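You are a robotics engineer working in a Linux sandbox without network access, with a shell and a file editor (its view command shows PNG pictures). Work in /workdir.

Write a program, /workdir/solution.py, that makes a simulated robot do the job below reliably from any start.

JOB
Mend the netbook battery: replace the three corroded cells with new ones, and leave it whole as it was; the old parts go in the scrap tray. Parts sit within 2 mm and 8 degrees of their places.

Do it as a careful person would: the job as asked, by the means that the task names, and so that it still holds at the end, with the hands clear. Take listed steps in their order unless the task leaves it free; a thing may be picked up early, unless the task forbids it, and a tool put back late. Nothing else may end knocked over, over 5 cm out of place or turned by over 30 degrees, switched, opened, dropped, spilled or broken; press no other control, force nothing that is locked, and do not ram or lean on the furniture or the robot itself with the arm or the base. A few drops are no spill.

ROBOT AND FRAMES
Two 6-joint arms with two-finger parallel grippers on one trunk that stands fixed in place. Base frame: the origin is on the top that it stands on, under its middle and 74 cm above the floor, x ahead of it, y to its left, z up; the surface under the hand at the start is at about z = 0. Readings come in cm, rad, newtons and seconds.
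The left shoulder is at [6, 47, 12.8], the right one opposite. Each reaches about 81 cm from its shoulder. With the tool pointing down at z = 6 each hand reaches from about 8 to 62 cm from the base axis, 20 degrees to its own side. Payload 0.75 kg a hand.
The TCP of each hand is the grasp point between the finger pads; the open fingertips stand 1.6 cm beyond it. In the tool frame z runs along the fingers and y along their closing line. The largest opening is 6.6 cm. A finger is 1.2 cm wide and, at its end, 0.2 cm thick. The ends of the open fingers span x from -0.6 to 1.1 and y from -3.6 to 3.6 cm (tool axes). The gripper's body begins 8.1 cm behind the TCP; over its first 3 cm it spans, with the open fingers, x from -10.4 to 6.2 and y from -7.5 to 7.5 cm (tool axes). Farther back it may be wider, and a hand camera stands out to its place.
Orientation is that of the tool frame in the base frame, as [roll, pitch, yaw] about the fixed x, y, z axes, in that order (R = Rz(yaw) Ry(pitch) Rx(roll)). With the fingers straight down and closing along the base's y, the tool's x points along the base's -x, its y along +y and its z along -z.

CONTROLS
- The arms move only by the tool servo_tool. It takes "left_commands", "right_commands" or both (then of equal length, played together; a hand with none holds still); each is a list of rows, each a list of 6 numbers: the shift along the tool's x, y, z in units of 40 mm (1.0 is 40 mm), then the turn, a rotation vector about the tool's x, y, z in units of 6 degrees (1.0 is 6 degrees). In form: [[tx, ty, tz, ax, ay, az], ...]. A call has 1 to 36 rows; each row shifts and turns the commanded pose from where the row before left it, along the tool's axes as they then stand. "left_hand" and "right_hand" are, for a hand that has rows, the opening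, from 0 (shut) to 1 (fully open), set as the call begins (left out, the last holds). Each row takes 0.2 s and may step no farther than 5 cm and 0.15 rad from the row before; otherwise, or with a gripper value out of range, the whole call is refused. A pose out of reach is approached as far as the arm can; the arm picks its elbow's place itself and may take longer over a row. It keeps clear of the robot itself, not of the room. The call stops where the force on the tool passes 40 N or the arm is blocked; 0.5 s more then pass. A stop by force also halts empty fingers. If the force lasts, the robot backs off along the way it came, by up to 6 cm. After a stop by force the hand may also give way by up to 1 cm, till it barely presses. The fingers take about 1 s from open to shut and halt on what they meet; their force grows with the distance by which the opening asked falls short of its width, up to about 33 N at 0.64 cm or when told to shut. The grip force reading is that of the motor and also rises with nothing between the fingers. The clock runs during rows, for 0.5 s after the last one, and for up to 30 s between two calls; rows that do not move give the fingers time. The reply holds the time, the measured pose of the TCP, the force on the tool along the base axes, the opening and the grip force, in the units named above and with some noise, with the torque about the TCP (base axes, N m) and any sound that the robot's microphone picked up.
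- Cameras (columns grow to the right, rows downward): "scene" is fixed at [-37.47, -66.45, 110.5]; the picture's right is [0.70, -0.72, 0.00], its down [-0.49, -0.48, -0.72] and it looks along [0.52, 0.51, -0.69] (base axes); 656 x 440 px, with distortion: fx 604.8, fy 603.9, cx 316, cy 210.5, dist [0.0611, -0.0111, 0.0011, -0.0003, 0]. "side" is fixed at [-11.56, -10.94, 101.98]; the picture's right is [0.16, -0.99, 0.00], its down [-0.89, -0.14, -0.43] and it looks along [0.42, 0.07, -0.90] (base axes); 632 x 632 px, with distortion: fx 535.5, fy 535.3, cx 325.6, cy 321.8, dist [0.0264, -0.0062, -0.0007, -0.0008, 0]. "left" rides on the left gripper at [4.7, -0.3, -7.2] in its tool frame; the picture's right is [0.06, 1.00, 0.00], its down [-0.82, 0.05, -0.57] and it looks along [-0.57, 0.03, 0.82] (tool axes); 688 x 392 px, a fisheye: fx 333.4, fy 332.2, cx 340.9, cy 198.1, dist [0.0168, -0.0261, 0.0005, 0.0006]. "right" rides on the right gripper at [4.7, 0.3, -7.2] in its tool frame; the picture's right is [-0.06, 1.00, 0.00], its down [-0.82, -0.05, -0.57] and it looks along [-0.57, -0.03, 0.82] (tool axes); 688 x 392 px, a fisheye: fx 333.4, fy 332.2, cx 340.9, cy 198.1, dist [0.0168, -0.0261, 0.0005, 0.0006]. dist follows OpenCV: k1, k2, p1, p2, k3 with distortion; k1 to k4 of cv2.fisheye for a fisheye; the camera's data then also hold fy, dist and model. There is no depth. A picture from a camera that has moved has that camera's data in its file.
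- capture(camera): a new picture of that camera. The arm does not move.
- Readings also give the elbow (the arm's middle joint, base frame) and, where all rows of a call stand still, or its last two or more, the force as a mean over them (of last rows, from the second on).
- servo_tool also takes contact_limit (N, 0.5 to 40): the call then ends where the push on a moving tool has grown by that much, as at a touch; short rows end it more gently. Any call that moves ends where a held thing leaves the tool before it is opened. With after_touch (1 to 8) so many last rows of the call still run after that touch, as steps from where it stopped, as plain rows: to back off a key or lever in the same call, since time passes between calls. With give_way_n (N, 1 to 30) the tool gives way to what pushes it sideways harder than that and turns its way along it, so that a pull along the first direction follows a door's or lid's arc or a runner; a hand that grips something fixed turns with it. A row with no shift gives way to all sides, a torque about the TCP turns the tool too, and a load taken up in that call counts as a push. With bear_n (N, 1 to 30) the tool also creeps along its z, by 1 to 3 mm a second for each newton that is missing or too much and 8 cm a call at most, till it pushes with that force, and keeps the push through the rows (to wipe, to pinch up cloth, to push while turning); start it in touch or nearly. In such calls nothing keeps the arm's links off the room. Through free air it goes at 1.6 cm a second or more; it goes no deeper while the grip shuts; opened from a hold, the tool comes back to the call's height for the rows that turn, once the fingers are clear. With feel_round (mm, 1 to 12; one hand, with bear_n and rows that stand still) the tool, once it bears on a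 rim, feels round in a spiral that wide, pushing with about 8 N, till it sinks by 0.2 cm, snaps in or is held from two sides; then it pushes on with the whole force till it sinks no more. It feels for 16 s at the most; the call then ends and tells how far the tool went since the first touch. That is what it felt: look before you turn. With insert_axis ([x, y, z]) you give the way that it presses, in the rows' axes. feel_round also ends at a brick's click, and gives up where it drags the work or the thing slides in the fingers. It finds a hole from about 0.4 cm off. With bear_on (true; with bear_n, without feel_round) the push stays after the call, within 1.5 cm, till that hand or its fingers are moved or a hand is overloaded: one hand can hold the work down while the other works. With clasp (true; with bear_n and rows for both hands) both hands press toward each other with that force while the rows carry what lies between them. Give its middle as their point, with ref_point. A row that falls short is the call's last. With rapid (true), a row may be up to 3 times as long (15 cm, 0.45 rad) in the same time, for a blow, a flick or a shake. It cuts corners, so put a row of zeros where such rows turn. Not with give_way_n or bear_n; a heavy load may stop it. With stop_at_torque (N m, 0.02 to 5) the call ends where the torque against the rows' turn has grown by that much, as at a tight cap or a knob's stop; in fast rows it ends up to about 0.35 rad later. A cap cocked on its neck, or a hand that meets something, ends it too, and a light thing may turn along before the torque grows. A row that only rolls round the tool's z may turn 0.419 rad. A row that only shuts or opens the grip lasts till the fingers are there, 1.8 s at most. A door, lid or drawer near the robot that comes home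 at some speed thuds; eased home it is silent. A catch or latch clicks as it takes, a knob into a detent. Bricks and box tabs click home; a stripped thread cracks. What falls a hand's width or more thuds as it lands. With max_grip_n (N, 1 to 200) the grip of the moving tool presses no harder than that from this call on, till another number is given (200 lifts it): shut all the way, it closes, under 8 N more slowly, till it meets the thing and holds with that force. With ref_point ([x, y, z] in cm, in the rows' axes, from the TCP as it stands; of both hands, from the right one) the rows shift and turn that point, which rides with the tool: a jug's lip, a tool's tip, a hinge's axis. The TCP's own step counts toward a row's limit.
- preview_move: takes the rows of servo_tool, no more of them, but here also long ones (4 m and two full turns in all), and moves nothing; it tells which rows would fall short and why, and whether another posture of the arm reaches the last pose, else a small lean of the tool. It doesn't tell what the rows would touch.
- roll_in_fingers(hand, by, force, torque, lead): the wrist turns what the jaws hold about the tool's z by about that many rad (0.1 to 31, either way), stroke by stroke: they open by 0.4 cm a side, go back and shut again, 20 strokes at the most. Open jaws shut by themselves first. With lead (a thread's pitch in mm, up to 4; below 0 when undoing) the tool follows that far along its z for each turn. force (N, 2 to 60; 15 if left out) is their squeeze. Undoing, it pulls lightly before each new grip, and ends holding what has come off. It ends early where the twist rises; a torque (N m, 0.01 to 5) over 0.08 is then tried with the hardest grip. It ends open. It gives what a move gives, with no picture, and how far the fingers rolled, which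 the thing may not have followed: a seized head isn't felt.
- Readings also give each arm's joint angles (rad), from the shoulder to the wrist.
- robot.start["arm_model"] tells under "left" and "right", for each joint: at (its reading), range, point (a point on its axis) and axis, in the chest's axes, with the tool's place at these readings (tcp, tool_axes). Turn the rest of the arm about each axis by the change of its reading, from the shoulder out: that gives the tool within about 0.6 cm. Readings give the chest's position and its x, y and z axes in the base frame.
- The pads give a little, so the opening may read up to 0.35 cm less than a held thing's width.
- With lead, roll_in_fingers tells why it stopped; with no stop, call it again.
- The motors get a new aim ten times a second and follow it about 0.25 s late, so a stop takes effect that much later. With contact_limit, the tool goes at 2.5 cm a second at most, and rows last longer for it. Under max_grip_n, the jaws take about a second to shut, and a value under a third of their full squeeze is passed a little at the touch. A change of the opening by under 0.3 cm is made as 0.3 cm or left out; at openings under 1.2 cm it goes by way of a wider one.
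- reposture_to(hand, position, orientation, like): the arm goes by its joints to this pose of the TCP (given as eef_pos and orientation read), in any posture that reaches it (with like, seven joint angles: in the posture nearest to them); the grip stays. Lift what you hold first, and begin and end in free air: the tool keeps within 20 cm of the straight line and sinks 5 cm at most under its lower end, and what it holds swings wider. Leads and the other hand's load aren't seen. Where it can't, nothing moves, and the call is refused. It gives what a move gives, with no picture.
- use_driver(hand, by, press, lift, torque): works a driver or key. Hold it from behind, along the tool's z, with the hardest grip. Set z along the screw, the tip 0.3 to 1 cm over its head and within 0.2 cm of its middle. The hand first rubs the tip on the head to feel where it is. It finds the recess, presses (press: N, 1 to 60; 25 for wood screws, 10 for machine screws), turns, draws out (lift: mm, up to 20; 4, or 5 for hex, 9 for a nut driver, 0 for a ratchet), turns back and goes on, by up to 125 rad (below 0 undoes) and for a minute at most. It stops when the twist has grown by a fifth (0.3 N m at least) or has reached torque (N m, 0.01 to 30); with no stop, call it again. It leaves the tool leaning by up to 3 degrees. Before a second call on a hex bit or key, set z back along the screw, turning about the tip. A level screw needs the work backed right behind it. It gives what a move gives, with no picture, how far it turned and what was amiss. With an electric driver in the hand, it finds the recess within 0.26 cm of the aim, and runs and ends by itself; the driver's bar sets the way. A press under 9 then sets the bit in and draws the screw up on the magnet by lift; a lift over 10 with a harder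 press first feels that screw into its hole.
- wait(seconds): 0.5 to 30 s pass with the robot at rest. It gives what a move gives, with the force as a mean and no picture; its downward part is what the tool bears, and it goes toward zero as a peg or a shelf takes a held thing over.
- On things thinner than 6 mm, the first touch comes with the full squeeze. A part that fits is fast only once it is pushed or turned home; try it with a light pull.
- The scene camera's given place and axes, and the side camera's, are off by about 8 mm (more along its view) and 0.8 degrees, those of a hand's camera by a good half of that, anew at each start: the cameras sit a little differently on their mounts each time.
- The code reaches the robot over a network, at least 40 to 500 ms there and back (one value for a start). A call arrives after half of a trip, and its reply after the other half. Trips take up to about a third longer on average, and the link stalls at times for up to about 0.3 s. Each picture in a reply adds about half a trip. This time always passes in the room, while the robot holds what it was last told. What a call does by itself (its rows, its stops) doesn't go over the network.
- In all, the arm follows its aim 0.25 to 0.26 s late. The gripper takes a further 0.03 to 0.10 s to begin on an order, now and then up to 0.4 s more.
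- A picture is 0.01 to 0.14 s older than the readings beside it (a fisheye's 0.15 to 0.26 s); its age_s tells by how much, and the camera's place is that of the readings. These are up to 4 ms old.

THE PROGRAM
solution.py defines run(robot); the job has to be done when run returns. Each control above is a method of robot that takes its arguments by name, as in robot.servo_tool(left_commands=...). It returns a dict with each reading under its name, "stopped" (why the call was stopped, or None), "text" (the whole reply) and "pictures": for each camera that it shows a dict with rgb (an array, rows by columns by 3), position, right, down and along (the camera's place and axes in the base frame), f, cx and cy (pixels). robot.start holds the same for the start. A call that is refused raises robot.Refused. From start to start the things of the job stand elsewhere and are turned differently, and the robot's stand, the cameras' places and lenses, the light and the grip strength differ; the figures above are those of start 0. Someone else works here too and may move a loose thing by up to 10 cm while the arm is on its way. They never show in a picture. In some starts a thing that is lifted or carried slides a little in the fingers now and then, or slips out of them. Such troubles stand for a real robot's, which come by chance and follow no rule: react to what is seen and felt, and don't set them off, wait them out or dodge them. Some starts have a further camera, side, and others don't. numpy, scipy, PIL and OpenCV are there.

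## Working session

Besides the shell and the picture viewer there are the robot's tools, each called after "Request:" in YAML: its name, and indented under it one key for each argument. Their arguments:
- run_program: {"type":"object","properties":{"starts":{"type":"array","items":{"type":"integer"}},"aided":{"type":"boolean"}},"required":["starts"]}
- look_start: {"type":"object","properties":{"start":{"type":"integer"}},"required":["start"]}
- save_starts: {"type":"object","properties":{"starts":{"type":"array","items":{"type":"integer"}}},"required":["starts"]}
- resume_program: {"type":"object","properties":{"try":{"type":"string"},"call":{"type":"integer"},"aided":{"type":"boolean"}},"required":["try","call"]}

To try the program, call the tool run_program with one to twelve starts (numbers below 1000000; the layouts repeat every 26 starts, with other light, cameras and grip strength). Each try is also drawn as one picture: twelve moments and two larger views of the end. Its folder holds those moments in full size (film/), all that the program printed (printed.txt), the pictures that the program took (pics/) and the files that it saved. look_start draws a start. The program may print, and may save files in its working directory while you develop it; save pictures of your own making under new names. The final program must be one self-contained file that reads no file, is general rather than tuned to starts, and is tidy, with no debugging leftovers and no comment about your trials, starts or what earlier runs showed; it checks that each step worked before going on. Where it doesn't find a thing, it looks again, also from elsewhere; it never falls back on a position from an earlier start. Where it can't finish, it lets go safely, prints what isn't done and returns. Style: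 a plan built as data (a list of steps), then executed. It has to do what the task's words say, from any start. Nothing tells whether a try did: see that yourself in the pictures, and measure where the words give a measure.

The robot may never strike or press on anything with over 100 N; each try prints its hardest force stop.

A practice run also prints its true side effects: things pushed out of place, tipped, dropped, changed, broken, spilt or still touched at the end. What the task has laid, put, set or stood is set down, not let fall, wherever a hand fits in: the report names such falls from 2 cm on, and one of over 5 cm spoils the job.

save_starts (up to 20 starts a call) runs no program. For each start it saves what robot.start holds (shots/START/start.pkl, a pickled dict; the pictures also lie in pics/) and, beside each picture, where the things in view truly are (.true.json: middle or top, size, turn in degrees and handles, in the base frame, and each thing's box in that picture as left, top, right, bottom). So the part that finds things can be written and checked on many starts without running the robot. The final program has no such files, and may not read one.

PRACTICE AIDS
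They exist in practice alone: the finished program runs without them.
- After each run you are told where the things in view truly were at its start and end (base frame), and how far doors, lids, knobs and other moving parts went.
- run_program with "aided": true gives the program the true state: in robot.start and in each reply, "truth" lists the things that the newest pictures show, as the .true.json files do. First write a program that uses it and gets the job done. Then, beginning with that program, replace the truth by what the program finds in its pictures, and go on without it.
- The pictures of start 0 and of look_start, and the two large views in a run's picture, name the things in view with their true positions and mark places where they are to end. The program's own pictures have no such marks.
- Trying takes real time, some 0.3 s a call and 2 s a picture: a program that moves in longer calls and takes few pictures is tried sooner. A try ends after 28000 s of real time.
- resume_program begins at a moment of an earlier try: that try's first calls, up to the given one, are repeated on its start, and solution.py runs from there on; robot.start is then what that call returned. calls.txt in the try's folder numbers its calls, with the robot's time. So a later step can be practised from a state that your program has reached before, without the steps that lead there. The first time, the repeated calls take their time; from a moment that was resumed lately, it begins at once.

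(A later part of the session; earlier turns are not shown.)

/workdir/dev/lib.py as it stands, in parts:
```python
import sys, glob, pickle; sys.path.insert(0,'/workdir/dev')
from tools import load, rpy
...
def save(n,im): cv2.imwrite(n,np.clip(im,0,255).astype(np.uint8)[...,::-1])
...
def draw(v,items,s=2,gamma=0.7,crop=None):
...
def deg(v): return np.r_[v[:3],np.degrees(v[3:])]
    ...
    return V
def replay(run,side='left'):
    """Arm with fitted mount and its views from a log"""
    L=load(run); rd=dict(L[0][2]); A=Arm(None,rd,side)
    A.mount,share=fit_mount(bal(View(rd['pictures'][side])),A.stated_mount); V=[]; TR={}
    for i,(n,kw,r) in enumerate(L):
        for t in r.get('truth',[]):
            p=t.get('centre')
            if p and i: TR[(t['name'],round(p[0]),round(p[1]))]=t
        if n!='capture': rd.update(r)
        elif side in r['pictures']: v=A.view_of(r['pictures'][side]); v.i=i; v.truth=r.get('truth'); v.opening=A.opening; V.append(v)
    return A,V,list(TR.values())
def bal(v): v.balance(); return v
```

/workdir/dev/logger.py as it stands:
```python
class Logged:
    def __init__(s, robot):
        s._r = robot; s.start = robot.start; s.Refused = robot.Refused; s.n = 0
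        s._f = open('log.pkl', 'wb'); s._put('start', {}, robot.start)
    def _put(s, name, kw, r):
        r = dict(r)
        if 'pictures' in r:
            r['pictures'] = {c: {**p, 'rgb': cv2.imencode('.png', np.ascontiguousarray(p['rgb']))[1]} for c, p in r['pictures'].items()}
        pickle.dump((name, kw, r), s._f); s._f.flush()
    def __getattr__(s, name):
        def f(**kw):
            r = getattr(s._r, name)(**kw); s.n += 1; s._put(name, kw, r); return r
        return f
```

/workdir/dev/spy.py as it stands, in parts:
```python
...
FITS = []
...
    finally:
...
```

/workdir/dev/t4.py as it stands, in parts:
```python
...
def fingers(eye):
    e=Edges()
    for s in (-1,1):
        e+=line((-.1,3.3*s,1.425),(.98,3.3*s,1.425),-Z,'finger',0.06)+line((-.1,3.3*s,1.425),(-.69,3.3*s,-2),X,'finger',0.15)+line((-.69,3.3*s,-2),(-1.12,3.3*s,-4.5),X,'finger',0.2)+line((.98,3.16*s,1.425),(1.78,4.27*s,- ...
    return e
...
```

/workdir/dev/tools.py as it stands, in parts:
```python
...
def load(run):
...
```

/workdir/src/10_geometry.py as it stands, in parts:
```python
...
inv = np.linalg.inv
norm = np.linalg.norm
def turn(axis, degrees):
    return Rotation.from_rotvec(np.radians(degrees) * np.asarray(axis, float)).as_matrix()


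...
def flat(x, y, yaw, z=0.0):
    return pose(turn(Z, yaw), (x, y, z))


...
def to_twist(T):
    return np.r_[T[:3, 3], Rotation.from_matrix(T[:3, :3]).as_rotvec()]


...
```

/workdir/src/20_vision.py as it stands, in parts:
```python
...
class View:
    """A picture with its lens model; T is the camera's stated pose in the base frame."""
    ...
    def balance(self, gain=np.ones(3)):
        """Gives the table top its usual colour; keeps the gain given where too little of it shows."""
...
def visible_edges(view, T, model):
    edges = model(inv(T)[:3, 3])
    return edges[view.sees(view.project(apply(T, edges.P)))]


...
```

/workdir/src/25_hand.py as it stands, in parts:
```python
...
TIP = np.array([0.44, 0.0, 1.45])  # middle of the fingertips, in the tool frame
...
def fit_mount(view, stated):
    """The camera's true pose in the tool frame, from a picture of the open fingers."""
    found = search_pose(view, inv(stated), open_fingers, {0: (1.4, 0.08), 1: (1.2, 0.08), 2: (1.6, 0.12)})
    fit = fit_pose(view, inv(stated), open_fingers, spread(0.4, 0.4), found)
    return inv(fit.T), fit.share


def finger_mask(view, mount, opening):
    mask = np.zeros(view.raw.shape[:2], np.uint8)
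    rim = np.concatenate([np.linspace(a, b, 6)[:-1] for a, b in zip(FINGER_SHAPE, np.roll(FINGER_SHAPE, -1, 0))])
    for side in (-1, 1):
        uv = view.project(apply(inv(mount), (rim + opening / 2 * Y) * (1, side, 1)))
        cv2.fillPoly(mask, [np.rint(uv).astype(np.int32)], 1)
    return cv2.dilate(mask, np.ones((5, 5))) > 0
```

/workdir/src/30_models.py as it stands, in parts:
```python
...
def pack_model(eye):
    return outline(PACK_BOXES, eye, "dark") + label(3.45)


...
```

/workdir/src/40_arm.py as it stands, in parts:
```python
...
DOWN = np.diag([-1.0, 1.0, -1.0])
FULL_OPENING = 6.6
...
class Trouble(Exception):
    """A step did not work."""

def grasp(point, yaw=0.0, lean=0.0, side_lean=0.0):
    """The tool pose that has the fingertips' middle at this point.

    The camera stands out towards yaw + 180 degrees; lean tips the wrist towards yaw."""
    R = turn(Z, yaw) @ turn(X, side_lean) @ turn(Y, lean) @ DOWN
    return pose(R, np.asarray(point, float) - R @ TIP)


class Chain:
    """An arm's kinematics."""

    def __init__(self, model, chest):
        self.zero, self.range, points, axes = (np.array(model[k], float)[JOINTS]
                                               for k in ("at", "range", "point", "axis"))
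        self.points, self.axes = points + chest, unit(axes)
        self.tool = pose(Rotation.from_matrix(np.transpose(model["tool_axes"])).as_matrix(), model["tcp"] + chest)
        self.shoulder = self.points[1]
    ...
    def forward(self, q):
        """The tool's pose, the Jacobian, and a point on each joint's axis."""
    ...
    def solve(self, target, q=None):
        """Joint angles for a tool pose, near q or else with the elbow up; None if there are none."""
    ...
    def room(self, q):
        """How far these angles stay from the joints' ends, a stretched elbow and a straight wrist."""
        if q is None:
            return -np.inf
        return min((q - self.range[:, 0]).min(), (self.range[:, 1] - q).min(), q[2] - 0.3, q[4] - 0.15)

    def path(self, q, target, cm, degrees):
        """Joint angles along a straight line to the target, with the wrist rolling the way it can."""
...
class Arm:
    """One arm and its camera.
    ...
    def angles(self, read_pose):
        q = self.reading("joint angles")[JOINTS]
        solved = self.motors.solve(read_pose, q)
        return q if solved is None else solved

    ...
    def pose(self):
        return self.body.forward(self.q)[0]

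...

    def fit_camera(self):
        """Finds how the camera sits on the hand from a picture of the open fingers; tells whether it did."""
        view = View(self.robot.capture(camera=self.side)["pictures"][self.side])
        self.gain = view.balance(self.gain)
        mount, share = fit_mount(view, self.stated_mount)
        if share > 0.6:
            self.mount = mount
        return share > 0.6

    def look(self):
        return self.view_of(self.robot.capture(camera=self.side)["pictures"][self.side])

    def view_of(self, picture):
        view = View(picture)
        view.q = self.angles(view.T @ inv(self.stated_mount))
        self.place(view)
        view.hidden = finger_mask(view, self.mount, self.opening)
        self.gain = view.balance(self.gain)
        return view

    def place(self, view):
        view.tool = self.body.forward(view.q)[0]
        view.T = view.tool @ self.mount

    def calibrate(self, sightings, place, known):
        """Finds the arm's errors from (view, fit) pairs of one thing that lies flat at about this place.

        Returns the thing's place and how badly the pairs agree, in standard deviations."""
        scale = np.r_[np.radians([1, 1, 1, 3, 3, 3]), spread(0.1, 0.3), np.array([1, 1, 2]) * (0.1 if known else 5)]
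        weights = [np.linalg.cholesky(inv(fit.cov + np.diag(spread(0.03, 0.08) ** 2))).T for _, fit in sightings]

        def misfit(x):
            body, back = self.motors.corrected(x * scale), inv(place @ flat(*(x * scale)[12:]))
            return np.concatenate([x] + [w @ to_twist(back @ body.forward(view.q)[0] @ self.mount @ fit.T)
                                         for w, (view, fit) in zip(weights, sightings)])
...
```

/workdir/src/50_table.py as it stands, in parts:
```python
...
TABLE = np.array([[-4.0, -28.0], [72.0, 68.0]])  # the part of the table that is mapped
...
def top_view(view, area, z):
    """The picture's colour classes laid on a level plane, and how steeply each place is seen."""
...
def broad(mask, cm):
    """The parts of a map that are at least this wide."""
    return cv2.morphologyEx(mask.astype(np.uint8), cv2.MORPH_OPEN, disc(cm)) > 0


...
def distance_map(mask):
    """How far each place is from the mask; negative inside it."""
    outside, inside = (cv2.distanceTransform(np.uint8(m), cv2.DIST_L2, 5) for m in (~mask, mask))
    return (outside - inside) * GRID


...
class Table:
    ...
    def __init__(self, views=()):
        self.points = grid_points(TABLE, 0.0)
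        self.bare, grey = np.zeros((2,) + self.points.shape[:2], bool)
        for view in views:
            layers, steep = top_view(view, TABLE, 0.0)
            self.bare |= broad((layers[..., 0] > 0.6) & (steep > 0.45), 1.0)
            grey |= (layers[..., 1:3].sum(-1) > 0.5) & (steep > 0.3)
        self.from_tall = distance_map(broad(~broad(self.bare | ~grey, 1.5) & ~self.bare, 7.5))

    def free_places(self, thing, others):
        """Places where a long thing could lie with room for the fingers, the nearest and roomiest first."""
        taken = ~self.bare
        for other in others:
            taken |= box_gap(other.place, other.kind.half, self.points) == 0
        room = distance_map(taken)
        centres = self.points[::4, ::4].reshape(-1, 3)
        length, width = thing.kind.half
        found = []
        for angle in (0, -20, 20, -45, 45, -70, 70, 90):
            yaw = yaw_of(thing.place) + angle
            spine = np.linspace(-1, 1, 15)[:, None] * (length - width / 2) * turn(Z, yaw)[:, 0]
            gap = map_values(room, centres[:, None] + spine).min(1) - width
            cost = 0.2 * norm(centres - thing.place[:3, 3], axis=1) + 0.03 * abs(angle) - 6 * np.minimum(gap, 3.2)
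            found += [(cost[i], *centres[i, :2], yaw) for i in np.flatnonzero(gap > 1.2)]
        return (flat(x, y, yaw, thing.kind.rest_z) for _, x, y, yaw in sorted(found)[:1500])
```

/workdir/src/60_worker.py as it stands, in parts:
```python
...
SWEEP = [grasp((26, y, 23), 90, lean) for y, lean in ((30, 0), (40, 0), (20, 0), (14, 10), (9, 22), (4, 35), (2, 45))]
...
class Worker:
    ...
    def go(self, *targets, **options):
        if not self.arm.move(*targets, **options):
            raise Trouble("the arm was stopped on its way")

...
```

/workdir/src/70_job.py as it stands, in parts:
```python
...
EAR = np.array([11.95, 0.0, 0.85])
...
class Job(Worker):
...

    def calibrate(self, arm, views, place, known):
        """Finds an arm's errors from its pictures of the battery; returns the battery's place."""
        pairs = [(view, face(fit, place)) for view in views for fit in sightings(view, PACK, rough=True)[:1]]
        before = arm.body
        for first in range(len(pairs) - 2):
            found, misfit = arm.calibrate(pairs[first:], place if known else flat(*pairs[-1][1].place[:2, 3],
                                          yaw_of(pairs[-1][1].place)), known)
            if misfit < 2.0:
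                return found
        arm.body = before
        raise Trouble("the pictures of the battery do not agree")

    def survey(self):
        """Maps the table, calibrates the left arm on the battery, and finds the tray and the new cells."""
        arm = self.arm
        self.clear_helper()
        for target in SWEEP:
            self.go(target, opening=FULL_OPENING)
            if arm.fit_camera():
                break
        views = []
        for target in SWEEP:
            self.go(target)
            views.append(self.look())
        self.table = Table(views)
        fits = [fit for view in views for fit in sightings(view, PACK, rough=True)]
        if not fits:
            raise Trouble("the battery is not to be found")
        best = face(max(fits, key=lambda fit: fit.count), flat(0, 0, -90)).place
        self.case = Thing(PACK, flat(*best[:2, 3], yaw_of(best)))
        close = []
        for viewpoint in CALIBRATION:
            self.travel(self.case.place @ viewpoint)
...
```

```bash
        helper, case = self.helper, self.case
        ear = apply(case.place, EAR)
        yaw = np.degrees(np.arctan2(*(helper.body.shoulder - ear)[1::-1]))
        views = []
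        for target in (grasp(ear + (0, 0, 13), yaw, 48), grasp(ear + (0, -2, 11), yaw + 60, 25, 35),
                       grasp(ear + (0, 0, 10), yaw - 50, 25, -35), grasp(ear + (0, -1, 6), yaw - 90, 8, -44)):
            if not helper.move(target, opening=FULL_OPENING):
                raise Trouble("the right hand does not get to the battery")
            if not views:
                helper.fit_camera()
            views.append(helper.look())
        place = self.calibrate(helper, views, case.place, True)
        press = grasp(apply(place, EAR), yaw - 90, 0, -44)
        if not (helper.move(raised(press, 4), opening=0) and helper.settle(raised(press, 0.5))
                and helper.move(raised(press, 0.05), cm=0.2, free=False) and helper.push(-14 * Z, 4)):
            raise Trouble("the right hand does not get to the case's ear")
        if abs(helper.error(press)[2]) > 0.45:
            raise Trouble("the right fingers missed the case's ear")

    def pull_lid(self):
        """Pulls harder and harder till the lid pops, and holds the case down to match."""
        arm, helper = self.arm, self.helper
        arm.heard, start = "", arm.pose
        for _ in range(10):
            if not arm.push(3.5 * Z):
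                break
            if "pop" in arm.heard + helper.heard:
                return
            if -helper.reading("contact_force")[2] > -28:
                helper.push(-3 * Z)
        self.go(start, cm=0.3, free=False)
        raise Trouble("the lid does not come off")

    def take_lid_off(self):
        case, lid = self.case, self.lid
        if lid.inside is not case:
            return
        self.watch(case, END_VIEW)
        self.travel(case.place @ grasp((-10, 0, 8), 180, 10))
        self.hold_case_down()
        self.watch(case, at_height(PULL_GRIP, 6.5), opening=FULL_OPENING)
        self.close_on(lid, PULL_GRIP, case)
        start = self.arm.pose
        self.pull_lid()
        case.kind = CASE
        lid.put(self.arm.pose @ inv(start) @ lid.place, None)
        self.have(lid)
        self.go(raised(start, 1.2), self.over(start), cm=0.4, free=False)
        self.clear_helper()
        self.look()
        self.park()

    def lift_board_out(self):
        if self.board.inside is self.case:
            self.watch(self.case, END_VIEW, opening=FULL_OPENING)
            self.take(self.board, lambda: grasp((0, 0, BOARD.pinch), 180))
            self.park()

    # ------------------------------------------------------------ the cells

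    def tray_place(self):
        """Where the held cell can be set down lowest in the tray, with the tool's pose for that."""
        tray = self.tray
        others = [cell.offset for cell in self.old if cell.inside is tray]
        points = np.r_[apply(inv(self.hold), FINGERS_OUTSIDE), corners([box(3.25, 0.9, 0)]), [(0, 0, -CELL_RADIUS)]]
        x, y = np.meshgrid(np.arange(-3.5, 3.6, 0.25), np.arange(-4.5, 4.6, 0.25))
        centres = np.stack([x.ravel(), y.ravel(), np.full(x.size, 0.4 + CELL_RADIUS)], 1)
        options = []
        for yaw in range(0, 360, 30):
            for roll in (0, -15, 15, -30, 30, -45, 45):
                R = turn(Z, yaw) @ turn(X, roll)
                P = centres[:, None] + points @ R.T
                ground = np.where((np.abs(P[..., :2]) < (4.5, 5.5)).all(-1), 0.4, 2.6)
                for other in others:
                    ground = np.maximum(ground, 2.2 * (box_gap(other, OLD_CELL.half, P) < 0.25))
                lift = np.maximum((ground - P[..., 2]).max(1), 0)
                cost = 10 * lift + 0.02 * abs(roll) + (yaw % 90 > 0) + 0.3 * (yaw % 180 > 0)
                cost += 0.1 * np.abs(centres @ R[:, 0]) - 0.1 * np.abs(centres @ turn(Z, yaw)[:, 1])
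                options += [(cost[i], tray.place @ pose(R, centres[i] + lift[i] * Z)) for i in np.argsort(cost)[:300:6]]
        for _, goal in sorted(options, key=lambda option: option[0]):
            target = goal @ inv(self.hold)
            if (norm(apply(target, (0, 0, -20)) - self.arm.body.shoulder) < 59
                    and self.arm.reaches(target, self.over(target)) and self.clearance(target) > 0.5):
                return goal
        raise Trouble("the scrap tray is out of reach")

    def scrap(self, index):
        cell, tray = self.old[index], self.tray
        if cell.inside is tray:
            return
        self.watch(tray, inv(tray.place) @ self.lookout(tray.place, 6), opening=FULL_OPENING)
        if cell.inside is self.case:
            self.watch(self.case, END_VIEW)
        self.take(cell, lambda: self.cell_grip(cell, None, (20, 0)))
        for _ in range(2):
            self.watch(tray, inv(tray.place) @ raised(self.over(self.tray_place() @ inv(self.hold)), 1.0))
            goal = self.tray_place()
            self.travel(self.over(goal @ inv(self.hold)))
            if self.lower(goal, [0.8], (1.0, 1.0, 0.6, 12)):
                self.let_go(tray)
                self.refit(cell, self.look())
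                return
        raise Trouble("the corroded cell does not get down into the tray")

    def read_poles(self):
        """Reads from the marks on the case's floor which way round each cell belongs."""
        poles = []
        for x in SEAT_X:
            self.watch(self.case, grasp((x + 2, 0, 7), 180), opening=FULL_OPENING)
            view = self.look()
            marks = [apply(inv(view.T) @ self.case.place, patch(0.2, 0.1) @ np.eye(3)[:2] + (x + side * MARK_X, 0, FLOOR_Z))
                     for side in (1, -1)]
            red = [np.mean(view.sample(view.project(mark)) @ (1, -1, 0)) for mark in marks]
            if max(red) < 25 or min(red) > max(red) / 2:
                raise Trouble("the pole marks cannot be read")
            poles.append(1 if red[0] > red[1] else -1)
        self.poles = poles

    def cell_grip(self, cell, seat, leans):
        """The grip on a cell that leaves the hand the most room, there and at its seat."""
        options = []
        for yaw in (0, 180):
            for rank, lean in enumerate(leans):
                for side_lean in (0,) if cell.inside else (0, -15, 15):
                    grip = grasp((0, 0, cell.kind.pinch), yaw, lean)
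                    targets = [cell.place @ pose(turn(X, side_lean)) @ grip]
                    targets += [] if seat is None else [self.case.place @ seat @ grip]
                    if self.arm.reaches(*targets, *map(self.over, targets), margin=0.15):
                        cost = 0.5 * rank + 0.06 * abs(side_lean) - 2 * min(self.clearance(*targets), 2.5)
                        options.append((cost + 0.3 * targets[-1][1, 0], inv(cell.place) @ targets[0]))
        if not options:
            raise Trouble(f"a {cell.kind.name} is out of reach")
        return min(options, key=lambda option: option[0])[1]

    def check_seated(self, thing, seat, tolerance):
        """Looks whether a thing that was let go lies in its seat."""
        self.arm.grip(FULL_OPENING)
        view = self.look()
        fit = fit_near(view, thing.kind.model, self.case.place @ seat, spread(0.5, (1, 6, 4)), (0.8, 0.5, 0.7, 4))
        if sound(fit) and self.refit(self.case, view, spread((0.1, 0.2, 0.08), (0.3, 0.3, 1))):
            if (misplacement(fit.place, self.case.place @ seat) < tolerance).all():
                return thing.put(self.case.place @ seat, self.case)
        thing.put(levelled(fit.place) if sound(fit) else thing.place, None)
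        raise Trouble(f"the {thing.kind.name} does not lie in its seat")

    def fit_cell(self, index):
        seat, tolerance = cell_seat(index, self.poles[index]), (0.4, 0.3, 0.3, 4)
        goal = self.case.place @ seat
        cell = min((cell for cell in self.new if cell.inside is None), key=lambda cell: apart(cell.place, goal))
        self.watch(self.case, END_VIEW, opening=FULL_OPENING)
        self.take(cell, lambda: self.cell_grip(cell, seat, (0, 20, -15)))
        self.seat(seat, 2.5, tolerance)
        self.check_seated(cell, seat, tolerance)

    # ------------------------------------------------------------ closing

    def long_grip(self, thing, seat, x):
        """A grip on the board or the lid, x from its middle towards the camera."""
        options = []
        for end in (1, -1):
            for lean in (0, 20):
                grip = grasp((end * x, 0, thing.kind.pinch), 90 + 90 * end, lean)
                targets = [thing.place @ grip, self.case.place @ seat @ grip]
                if self.arm.reaches(*targets, *map(self.over, targets), margin=0.15):
                    options.append((0.02 * lean - end - 2 * min(self.clearance(*targets), 2.5), grip))
        if not options:
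            raise Trouble(f"the {thing.kind.name} is out of reach")
        return min(options, key=lambda option: option[0])[1]

    def put_board_back(self):
        tolerance = (0.3, 0.25, 0.25, 2)
        self.watch(self.case, END_VIEW, opening=FULL_OPENING)
        self.take(self.board, lambda: self.long_grip(self.board, BOARD_SEAT, 0.0))
        self.seat(BOARD_SEAT, 0.7, tolerance)
        self.check_seated(self.board, BOARD_SEAT, tolerance)

    def put_lid_on(self):
        self.watch(self.case, END_VIEW, opening=FULL_OPENING)
        self.take(self.lid, lambda: self.long_grip(self.lid, LID_SEAT, 3.0))
        self.seat(LID_SEAT, 0.9, (0.3, 0.25, 0.5, 2))
        self.case.kind = PACK

    def press_lid(self):
        arm, case = self.arm, self.case
        self.watch(case, END_VIEW, opening=FULL_OPENING)
        for x in (0.0, 7.0, -7.0):
            top = case.place @ grasp((x, 0, 3.45), 180)
            self.travel(raised(top, 1.5), opening=0)
            self.settle(raised(top, 0.6))
            arm.heard = ""
            self.go(top, cm=0.2, free=False)
            for _ in range(9):
                if not arm.push(-4 * Z) or "click" in arm.heard:
                    break
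            self.go(raised(top, 1.0), cm=0.3, free=False)
            if "click" in arm.heard:
                return
        raise Trouble("the lid does not click")

    def withdraw(self):
        self.rise()
        self.travel(SWEEP[0], opening=FULL_OPENING)

    # ------------------------------------------------------------ after trouble

    def recover(self):
        """Gets both hands empty and clear of the parts."""
        arm = self.arm
        if self.held and arm.opening < self.held.kind.width - 0.5:
            self.held.put(flat(*(arm.pose @ self.hold)[:2, 3], yaw_of(arm.pose @ self.hold), self.held.kind.rest_z), None)
            self.held = None
        if self.held is None and apply(arm.pose, TIP)[2] < HOVER_Z - 1:
            arm.grip(min(arm.opening + 0.6, FULL_OPENING), rows=3)
        self.rise()
        self.clear_helper()
        if self.held:
            self.park()


PLAN = [
    ("look over the table", Job.survey),
    ("take the lid off", Job.take_lid_off),
    ("lift the board out", Job.lift_board_out),
    *[(f"put corroded cell {i + 1} in the scrap tray", Job.scrap, i) for i in range(3)],
    ("read the pole marks", Job.read_poles),
    *[(f"lay new cell {i + 1} in, red end to plus", Job.fit_cell, i) for i in range(3)],
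    ("put the board back", Job.put_board_back),
    ("put the lid on", Job.put_lid_on),
    ("press the lid till it clicks", Job.press_lid),
    ("take the hands away", Job.withdraw),
]
ATTEMPTS = 1


def attempt(job, title, action, *arguments):
    """Does one step, anew after trouble; tells whether it worked."""
    for _ in range(ATTEMPTS):
        try:
            action(job, *arguments)
            return True
        except Trouble as trouble:
            print(f"{title}: {trouble}")
            job.recover()
    return False


def run(robot):
    job = Job(robot)
    for done, step in enumerate(PLAN):
        if not attempt(job, *step):
            print("Not done:", "; ".join(title for title, *_ in PLAN[done:]))
            return
    print("The battery is mended.")
E
cat > dev/spy.py <<'E'
import pickle, traceback, time
np.set_printoptions(precision=2, suppress=True, linewidth=200)
def deg(v): return np.r_[v[:3], np.degrees(v[3:])]
_notes = None; _rob = None; _job = None
def note(*a):
    print(f'[{_rob.n}]', *a, file=_notes); _notes.flush()
def _p(T): return '(%.2f %.2f %.2f y%.1f p%.1f)' % (*T[:3, 3], yaw_of(T), np.degrees(np.arcsin(np.clip(T[2, 0], -1, 1))))
def _f(f): return 'sh %.2f iv %.2f n %d sd %s' % (f.share, f.in_view, f.count, f.sd[:3])
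def _wrap(cls, name, after):
    old = getattr(cls, name)
    def new(self, *a, **k):
        r = old(self, *a, **k); after(self, r, *a, **k); return r
    setattr(cls, name, new)
FITS = []
_fit_pose = fit_pose
def fit_pose(view, prior, model, sd, start=None, **k):
    f = _fit_pose(view, prior, model, sd, start, **k); f.prior = prior; FITS.append((_rob.n if _rob else -1, view, model, f)); return f
def _last():
    f = FITS[-1][3]; return _f(f) + ' d ' + str(deg(to_twist(inv(f.prior) @ f.T)))
_wrap(Worker, 'refit', lambda s, r, thing, *a, **k: note('  refit', thing.kind.name, 'OK' if r else 'FAIL', _p(thing.place), _last()))
_look = Worker.look
def look(s):
    n = len(FITS)
    try: return _look(s)
    finally:
        if s.held and len(FITS) > n: note('  hold', s.held.kind.name, 'w %.2f' % s.arm.opening, _last())
Worker.look = look
_wrap(Arm, 'settle', lambda s, r, target, point=TIP, **k: note('   settle', s.side[0], 'z %.2f' % apply(target, point)[2], deg(s.error(target, point)), s.reading('contact_force')))
_wrap(Arm, 'push', lambda s, r, force, *a: note('   push', s.side[0], force[2], 'tip', apply(s.pose, TIP), s.reading('contact_force'), s.heard, r))
_wrap(Arm, 'grip', lambda s, r, *a, **k: note('   grip', a, r))
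_wrap(Arm, 'calibrate', lambda s, r, pairs, *a: note('  calibrate', s.side, len(pairs), _p(r[0]), 'chi %.2f' % r[1]))
_wrap(Arm, 'fit_camera', lambda s, r: note('  camera', s.side, _last()))
_wrap(Arm, 'play', lambda s, r, *a, **k: r or note('   STOP', s.side, s.readings['stopped'], [l for l in s.readings['text'].splitlines() if 'reach' in l]))
_wrap(Worker, 'lower', lambda s, r, goal, *a: note('  lower', r, _p(goal), misplacement(s.held.place, goal)))
_wrap(Worker, 'recognise', lambda s, r, thing, v: note('  recognise', thing.kind.name, r, _p(thing.place)))
_wrap(Job, 'check_seated', lambda s, r, thing, seat, *a: note('  seated', misplacement(FITS[-2][1].T @ FITS[-2][3].T, s.case.place @ seat), _f(FITS[-2][3])))
_wrap(Job, 'survey', lambda s, r: note('  things', [(t.kind.name, _p(t.place)) for t in [s.tray] + s.new]))
_attempt = attempt
def attempt(job, title, action, *a):
    global _job
    _job = job
    def act(job, *a):
        note('STEP', title, 't %.0f' % job.arm.readings['clock'])
        try: action(job, *a)
        except Trouble as t:
            note('TROUBLE', t, [f'{f.name}:{f.lineno}' for f in traceback.extract_tb(t.__traceback__)][1:]); raise
    return _attempt(job, title, act, *a)
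_run = run
def run(robot, log=True):
    global _notes, _rob
    _rob = Logged(robot) if log else robot
    _notes = open('notes.txt' if log else '/tmp/notes.txt', 'w')
    _run(_rob)
E
cat > dev/mk.sh <<'E'
#!/bin/bash
cd /workdir; cat src/*.py dev/logger.py dev/spy.py "$@" > solution.py; python3 -m py_compile solution.py
E
cat > dev/t18.py <<'E'
from lib import *
ims=[]
for s in (27,33,37,40):
    A,V,TR=replay(f'runs/013_start{s}')
    S=[(v,face(f,flat(0,0,-90))) for v in V for f in sightings(v,PACK,rough=True)]
    P,chi=A.calibrate(S,flat(*S[-1][1].place[:2,3],yaw_of(S[-1][1].place)),False)
    for v in V: A.place(v)
    T=Table(V[:5]); im=np.zeros(T.bare.shape+(3,),np.uint8); im[T.bare]=(160,140,90); im[T.from_tall<0]=(90,90,255)
    class Th: pass
    t=Th(); t.kind=LID; t.place=P; c=Th(); c.kind=CASE; c.place=P
    g=next(T.free_places(t,[c])); im[box_gap(g,LID.half,T.points)==0]=(255,255,255)
    ims.append(im[::-1,::-1])
save('view/a.png',grid(ims,2))
E
dev/mk.sh; python3 dev/t18.py
```

```text
(no output)
```

View /workdir/view/a.png

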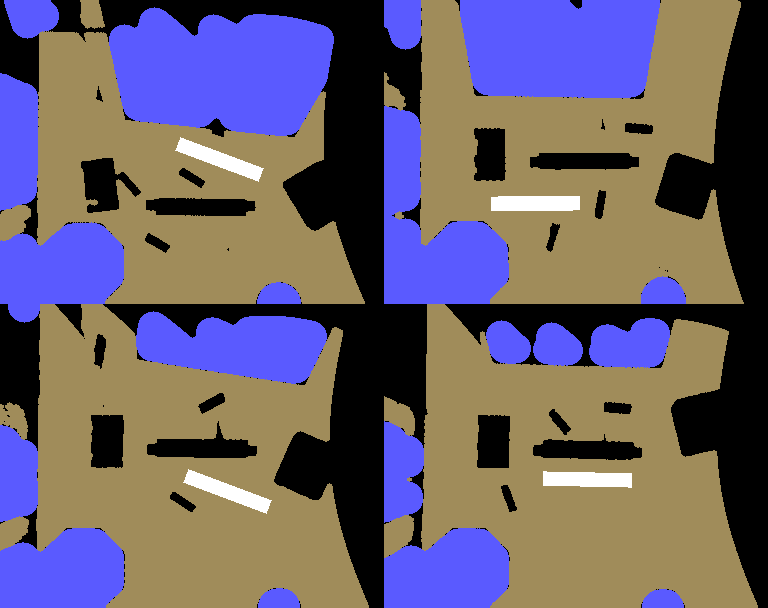

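```bash
cd /workdir; python3 - <<'E'
s=open('src/50_table.py').read()
a=s.index('        self.bare, grey ='); b=s.index('    def free_places')
s=s[:a]+'''        wood, low = np.zeros((2,) + self.points.shape[:2], bool)
        for view in views:
            layers, steep = top_view(view, TABLE, 0.0)
            wood |= broad((layers[..., 0] > 0.6) & (steep > 0.45), 1.0)
            low |= broad((layers[..., 4:].sum(-1) > 0.5) & (steep > 0.45), 2.5)
        labels = cv2.connectedComponents(np.uint8(wood))[1]
        self.bare = wood & (labels == np.bincount(labels.ravel(), wood.ravel()).argmax())
        self.from_tall = distance_map(broad(~self.bare & ~low, 7.5))

'''+s[b:]
open('src/50_table.py','w').write(s)
E
dev/mk.sh; python3 dev/t18.py
```

```text
(no output)
```

View /workdir/view/a.png

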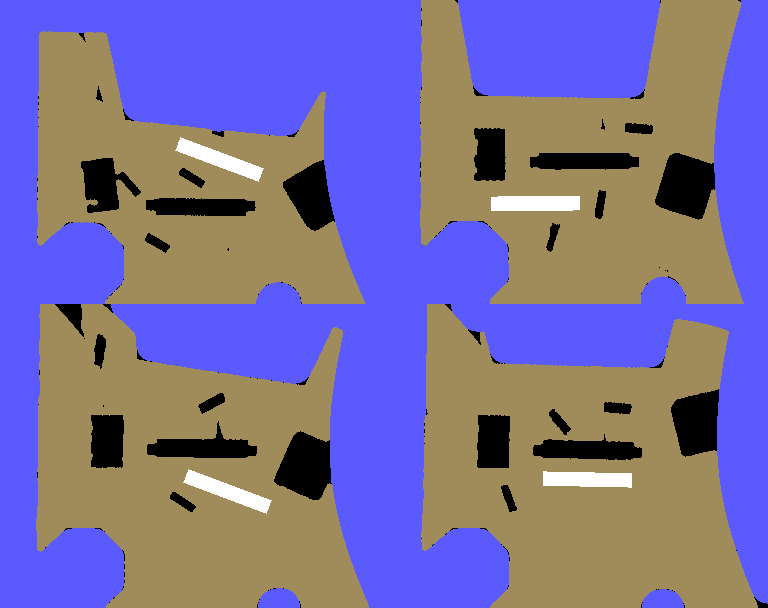

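Request:
run_program:
  starts: [0]
  aided: true

```text
start 0: the program ran to its end; ended at 52 s after 30 calls; force stops 0; side effects: none; picture: runs/014_start0/film.png
truly, at the start (base frame, cm): green cell middle [36.2, 26.8, 0.9], turned 53.0 degrees; green cell middle [17.1, 20.0, 0.9], turned -59.0 degrees; green cell middle [17.7, 31.1, 0.9], turned -153.0 degrees; battery lid middle [25.6, 18.0, 2.2], turned -90.0 degrees; scrap tray top [25.5, -5.8, 0.4], turned -118.0 degrees; cell rest middle [27.6, 41.5, 0.7], turned -90.0 degrees; battery case middle [25.6, 18.0, 1.4], turned -90.0 degrees; battery leaflet middle [56.0, 8.8, 13.3], turned -94.0 degrees
truly, at the end (base frame, cm): green cell middle [36.2, 26.8, 0.9], turned 53.0 degrees; green cell middle [17.1, 20.0, 0.9], turned -59.0 degrees; green cell middle [17.7, 31.1, 0.9], turned -153.0 degrees; battery lid middle [25.6, 18.0, 2.2], turned -90.0 degrees; scrap tray top [25.5, -5.8, 0.4], turned -118.0 degrees; battery case middle [25.6, 18.0, 1.4], turned -90.0 degrees; cell rest middle [27.6, 41.5, 0.7], turned -90.0 degrees; battery leaflet middle [56.0, 8.8, 13.3], turned -94.0 degrees; scrap tray middle [25.5, -5.8, 1.2], turned -118.0 degrees
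take the lid off: a pose is out of reach
Not done: take the lid off; lift the board out; put corroded cell 1 in the scrap tray; put corroded cell 2 in the scrap tray; put corroded cell 3 in the scrap tray; read the pole marks; lay new cell 1 in, red end to plus; lay new cell 2 in, red end to plus; lay new cell 3 in, red end to plus; put the board back; put the lid on; press the lid till it clicks; take the hands away
```

```bash
cd /workdir; cat runs/014_start0/notes.txt | cut -c1-260; ls runs/014_start0
```

```text
[0] STEP look over the table t 0
[3]   camera left sh 0.52 iv 1.00 n 91 sd [0.02 0.01 0.03] d [-0.13 -0.3   0.58  0.24  0.02  0.05]
[5]   camera left sh 0.69 iv 1.00 n 119 sd [0.01 0.01 0.02] d [ 0.13 -0.12 -0.   -0.08  0.16 -0.2 ]
[27]   calibrate left 9 (26.23 18.45 0.00 y-89.1 p0.0) chi 0.79
[27] STEP take the lid off t 44
[29]   refit battery OK (26.21 18.51 -0.04 y-89.1 p0.0) sh 1.00 iv 0.91 n 309 sd [0.02 0.02 0.03] d [-0.06 -0.02 -0.04  0.04  0.01  0.01]
[30] TROUBLE a pose is out of reach ['take_lid_off:1341', 'hold_case_down:1308', 'move:636', 'path:548']
calls.txt
film
film.png
log.pkl
notes.txt
pics
printed.txt
solution.py
```

```bash
cd /workdir; cat > dev/t19.py <<'E'
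from lib import *
L=load('runs/014_start0'); rd=dict(L[0][2]); H=Arm(None,rd,'right')
for ear in [(20.6,6),(25.6,6),(35.6,6),(25.6,16),(35.6,16),(44,22),(12,-2)]:
    ear=np.r_[ear,0.85]; yaw=np.degrees(np.arctan2(*(H.body.shoulder-ear)[1::-1])); out=[]
    for t in (grasp(ear+(0,0,13),yaw,48),grasp(ear+(0,-2,11),yaw+60,25,35),grasp(ear+(0,0,10),yaw-50,25,-35),grasp(ear+(0,-1,6),yaw-90,8,-44),grasp(ear,yaw-90,0,-44),grasp(ear,yaw+90,0,44)):
        q=H.body.solve(t); out.append('%.2f'%H.body.room(q)+(' %s'%np.round(q[2:],1) if q is not None else ''))
    print(ear[:2],round(yaw),' | '.join(out))
# mounts
for run in ['runs/014_start0']+sorted(glob.glob('runs/013_*')):
    L=load(run); rd=dict(L[0][2]); A=Arm(None,rd,'left')
    V=[bal(View(r['pictures']['left'])) for n,kw,r in L if n=='capture' and 'left' in r['pictures']][:7]
    res=[fit_mount(v,A.stated_mount) for v in V]
    v=copy.copy(V[0]); v.rgb=np.median([x.rgb for x in V],0).astype(np.float32); m,s=fit_mount(v,A.stated_mount)
    print(run[-7:],'median %.2f'%s,deg(to_twist(inv(A.stated_mount)@m)),' '.join('%.2f/%.2f'%(s_,norm(m_[:3,3]-m[:3,3])) for m_,s_ in res))
    if '014' in run: save('view/a.png',draw(v,[(inv(m),open_fingers)],1.5))
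E
python3 dev/t19.py
```

```text
[20.6  6. ] -105 -0.09 [1.8 0.  0.3 3.1] | 0.27 [1.8 0.4 0.4 1.6] | 0.22 [ 1.8  0.   0.4 -2.1] | 0.12 [ 1.9 -0.8  0.3 -0.7] | -0.12 [ 1.9 -0.2  0.  -1.3] | -0.12 [1.9 0.2 0.  1.3]
[25.6  6. ] -110 -0.09 [1.8 0.  0.3 3.1] | 0.29 [1.8 0.4 0.4 1.6] | 0.24 [ 1.7  0.   0.4 -2.1] | 0.14 [ 1.8 -0.7  0.3 -0.8] | -0.08 [ 1.8 -0.1  0.1 -1.4] | -0.08 [1.8 0.1 0.1 1.4]
[35.6  6. ] -119 -0.09 [1.6 0.  0.4 3.1] | 0.36 [1.6 0.3 0.5 1.6] | 0.32 [ 1.5  0.   0.5 -2.1] | 0.20 [ 1.6 -0.6  0.4 -1. ] | 0.01 [ 1.6 -0.   0.2 -1.5] | 0.01 [1.6 0.  0.2 1.5]
[25.6 16. ] -107 -0.09 [1.3 0.  0.5 3.1] | 0.46 [1.3 0.3 0.6 1.7] | 0.45 [ 1.2  0.   0.6 -2.1] | 0.31 [ 1.3 -0.4  0.5 -1.1] | 0.15 [ 1.3 -0.   0.3 -1.5] | 0.15 [1.3 0.  0.3 1.5]
[35.6 16. ] -115 -0.09 [1.  0.  0.6 3.1] | 0.52 [1.  0.2 0.7 1.8] | 0.44 [ 0.9  0.   0.7 -2.1] | 0.41 [ 1.1 -0.3  0.6 -1.2] | 0.27 [ 1.1 -0.   0.4 -1.6] | 0.27 [1.1 0.  0.4 1.5]
[44. 22.] -119 -inf | -inf | -inf | -inf | -inf | -inf
[12. -2.] -98 -0.09 [ 2.2 -0.   0.2  3.1] | 0.20 [2.2 0.5 0.4 1.4] | 0.11 [ 2.2  0.   0.3 -2.1] | 0.08 [ 2.3 -1.2  0.2 -0.3] | -0.01 [ 2.3 -3.1  0.1  1.5] | -0.29 [ 2.3 -0.1 -0.1  1.6]
_start0 median 0.78 [ 0.139  0.089  0.079 -0.151 -0.197  0.125] 0.52/0.65 0.69/0.00 0.51/0.61 0.76/0.00 0.78/0.01 0.50/0.01 0.98/0.01
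start27 median 0.97 [ 0.182  0.053  0.44  -0.647  0.011 -0.289] 0.74/0.01 0.56/0.13 0.79/0.04 0.96/0.00 0.89/0.00 0.98/0.01 0.00/1.57
start28 median 0.98 [ 0.302 -0.141 -0.672  0.622  0.094  0.373] 0.98/0.00 0.51/0.44 0.80/0.06 0.93/0.02 0.98/0.00 0.97/0.01 0.44/1.62
start32 median 0.98 [-0.034  0.112 -0.292 -0.132 -0.159 -0.365] 0.98/0.01 0.74/0.02 0.84/0.01 0.96/0.01 0.98/0.00 0.95/0.00 0.81/0.01
start33 median 0.90 [ 0.106  0.036 -0.166 -0.148 -0.215 -0.069] 0.89/0.00 0.50/0.02 0.73/0.01 0.97/0.00 0.98/0.00 0.98/0.00 0.50/0.01
start37 median 0.98 [ 0.079  0.102  0.756 -0.273 -0.096  0.123] 0.75/0.01 0.50/0.06 0.50/0.03 0.94/0.00 0.94/0.00 0.96/0.00 0.00/0.65
start40 median 0.98 [ 0.109  0.469 -0.851  0.468  0.062 -0.195] 0.76/0.05 0.51/0.44 0.73/0.08 0.80/0.05 0.92/0.03 0.95/0.01 0.50/0.06
start42 median 0.98 [ 0.1    0.07  -0.67   0.319  0.282 -0.204] 0.88/0.03 0.58/0.07 0.84/0.06 0.98/0.01 0.98/0.00 0.98/0.00 0.47/0.03
start45 median 0.98 [ 0.351 -0.299  0.586 -0.233  0.451  0.159] 0.98/0.00 0.42/0.06 0.73/0.02 0.93/0.01 0.97/0.01 0.82/0.01 0.00/1.92
```

View /workdir/view/a.png

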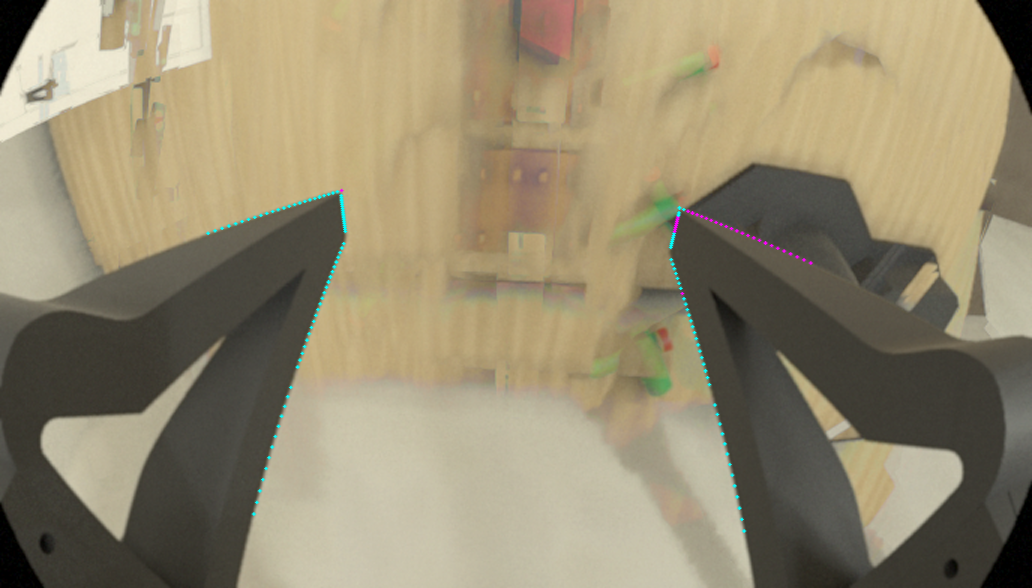

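```bash
cd /workdir; cat > dev/sub.py <<'E'
def sub(f,a,b):
    f='/workdir/src/'+f if not f.startswith(('/','dev')) else f
    s=open(f).read(); assert s.count(a)==1,(f,s.count(a),a); open(f,'w').write(s.replace(a,b))
def between(f,a,b,new):
    f='/workdir/src/'+f if not f.startswith(('/','dev')) else f
    s=open(f).read(); assert s.count(a)==1,(f,s.count(a),a); i=s.index(a); j=s.index(b,i) if b else len(s); open(f,'w').write(s[:i]+new+s[j:])
E
python3 - <<'E'
import sys; sys.path.insert(0,'/workdir/dev')
from sub import *
between('40_arm.py','def grasp(','class Chain','''def grasp(point, yaw=0.0, lean=0.0, spin=0.0):
    """The tool pose that has the fingertips' middle at this point and the wrist leaning towards yaw.

    The camera stands out towards yaw + 180 degrees, unless spin turns the tool about its own axis."""
    R = turn(Z, yaw) @ turn(Y, lean) @ turn(Z, spin) @ DOWN
    return pose(R, np.asarray(point, float) - R @ TIP)


''')
between('40_arm.py','    def fit_camera','    def calibrate','''    def look(self):
        view = View(self.robot.capture(camera=self.side)["pictures"][self.side])
        view.q, view.opening = self.angles(view.T @ inv(self.stated_mount)), self.opening
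        self.place(view)
        self.gain = view.balance(self.gain)
        return view

    def place(self, view):
        """Gives a picture the camera's pose, and the fingers' outline, as they are now known."""
        view.tool = self.body.forward(view.q)[0]
        view.T = view.tool @ self.mount
        view.hidden = finger_mask(view, self.mount, view.opening)

    def fit_camera(self, views):
        """Finds how the camera sits on the hand from the clearest of these pictures of the open fingers."""
        for view in views:
            view.hidden = np.zeros_like(view.hidden)
        mount, share = max((fit_mount(view, self.stated_mount) for view in views), key=lambda fit: fit[1])
        if share < 0.6:
            raise Trouble(f"the {self.side} camera does not show its fingers")
        self.mount = mount
        for view in views:
            self.place(view)

''')
sub('70_job.py','''        for target in SWEEP:
            self.go(target, opening=FULL_OPENING)
            if arm.fit_camera():
                break
        views = []
        for target in SWEEP:
            self.go(target)
            views.append(self.look())
''','''        views = []
        for target in SWEEP:
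            self.go(target, opening=FULL_OPENING)
            views.append(self.look())
        arm.fit_camera(views)
''')
sub('dev/spy.py',"lambda s, r: note('  camera', s.side, _last()))","lambda s, r, V: note('  camera', s.side, [round(f[3].share, 2) for f in FITS[-len(V):]], deg(to_twist(inv(s.stated_mount) @ s.mount))))")
between('dev/lib.py','def replay(','def bal(','')
E
cat > dev/t19.py <<'E'
from lib import *
L=load('runs/014_start0'); rd=dict(L[0][2]); H=Arm(None,rd,'right'); v=View(rd['pictures']['right']); v.hidden=finger_mask(v,H.mount,6.6)
C=[((0,0,13),-35,45,-35),((0,0,13),15,45,-25),((0,0,12),-10,30,35),((0,0,12),-55,35,40),((0,0,12),-20,35,50),((1,0,6),0,44,-70),((1,0,6),-10,44,-70),((0,0,0),0,44,-90),((0,0,0),10,44,-90),((0,0,0),-10,44,-90),((0,0,0),-20,44,-90)]
for c in C:
    out=[]
    for cc in [(20.6,18),(25.6,18),(35.6,18),(25.6,28),(35.6,28),(40,32),(12,10)]:
        P=flat(*cc,-90); t=P@grasp(EAR+c[0],*c[1:]); q=H.body.solve(t); T=inv(t@H.mount)@P
        out.append('%5.2f'%H.body.room(q)+(' q4 %.1f'%q[4] if q is not None else '       ')+' v%.2f'%(len(visible_edges(v,T,pack_model))/len(pack_model(inv(T)[:3,3]))))
    print(str(c).ljust(28),' | '.join(out))
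E
python3 dev/t19.py
```

```text
((0, 0, 13), -35, 45, -35)    0.40 q4 0.5 v0.97 |  0.35 q4 0.5 v0.97 |  0.33 q4 0.5 v0.97 |  0.55 q4 0.7 v0.97 |  0.48 q4 0.7 v0.97 |  -inf        v0.97 |  0.48 q4 0.6 v0.97
((0, 0, 13), 15, 45, -25)     0.56 q4 0.7 v0.62 |  0.66 q4 0.8 v0.62 |  0.65 q4 1.0 v0.62 |  0.44 q4 0.9 v0.62 |  -inf        v0.62 |  -inf        v0.62 |  0.39 q4 0.5 v0.62
((0, 0, 12), -10, 30, 35)     0.63 q4 0.8 v0.46 |  0.67 q4 0.8 v0.46 |  0.67 q4 1.0 v0.46 |  0.45 q4 1.1 v0.46 |  -inf        v0.46 |  -inf        v0.46 |  0.45 q4 0.7 v0.46
((0, 0, 12), -55, 35, 40)     0.33 q4 1.0 v0.47 |  0.21 q4 0.9 v0.47 | -0.05 q4 0.9 v0.47 |  0.07 q4 1.2 v0.47 |  -inf        v0.47 |  -inf        v0.47 |  0.61 q4 1.0 v0.47
((0, 0, 12), -20, 35, 50)     0.48 q4 0.6 v0.43 |  0.51 q4 0.7 v0.43 |  0.61 q4 0.8 v0.43 |  0.54 q4 0.9 v0.43 |  0.21 q4 1.1 v0.43 |  -inf        v0.43 |  0.29 q4 0.6 v0.43
((1, 0, 6), 0, 44, -70)       0.04 q4 0.3 v0.85 | -0.05 q4 0.4 v0.85 | -0.07 q4 0.6 v0.85 |  0.37 q4 0.5 v0.85 |  0.28 q4 0.7 v0.85 |  -inf        v0.85 | -0.08 q4 0.1 v0.85
((1, 0, 6), -10, 44, -70)     0.05 q4 0.2 v0.97 |  0.13 q4 0.3 v0.97 |  0.13 q4 0.5 v0.97 |  0.28 q4 0.4 v0.97 |  0.44 q4 0.6 v0.97 |  -inf        v0.97 | -0.07 q4 0.1 v0.97
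((0, 0, 0), 0, 44, -90)      -0.04 q4 0.3 v0.95 |  0.00 q4 0.3 v0.95 |  0.09 q4 0.5 v0.95 |  0.29 q4 0.4 v0.95 |  0.28 q4 0.7 v0.95 |  -inf        v0.95 | -0.33 q4 -0.2 v0.95
((0, 0, 0), 10, 44, -90)     -0.04 q4 0.4 v0.98 | -0.07 q4 0.5 v0.98 | -0.02 q4 0.7 v0.98 |  0.35 q4 0.6 v0.98 |  0.20 q4 0.8 v0.98 |  -inf        v0.98 |  0.16 q4 0.3 v0.98
((0, 0, 0), -10, 44, -90)    -0.06 q4 0.1 v0.82 |  0.03 q4 0.2 v0.82 |  0.22 q4 0.4 v0.82 |  0.18 q4 0.3 v0.82 |  0.32 q4 0.5 v0.82 |  -inf        v0.82 | -0.00 q4 0.1 v0.82
((0, 0, 0), -20, 44, -90)    -0.06 q4 0.1 v0.60 | -0.08 q4 0.1 v0.60 |  0.07 q4 0.2 v0.60 |  0.16 q4 0.3 v0.60 |  0.28 q4 0.4 v0.60 | -0.04 q4 0.8 v0.60 |  0.10 q4 0.3 v0.60
```

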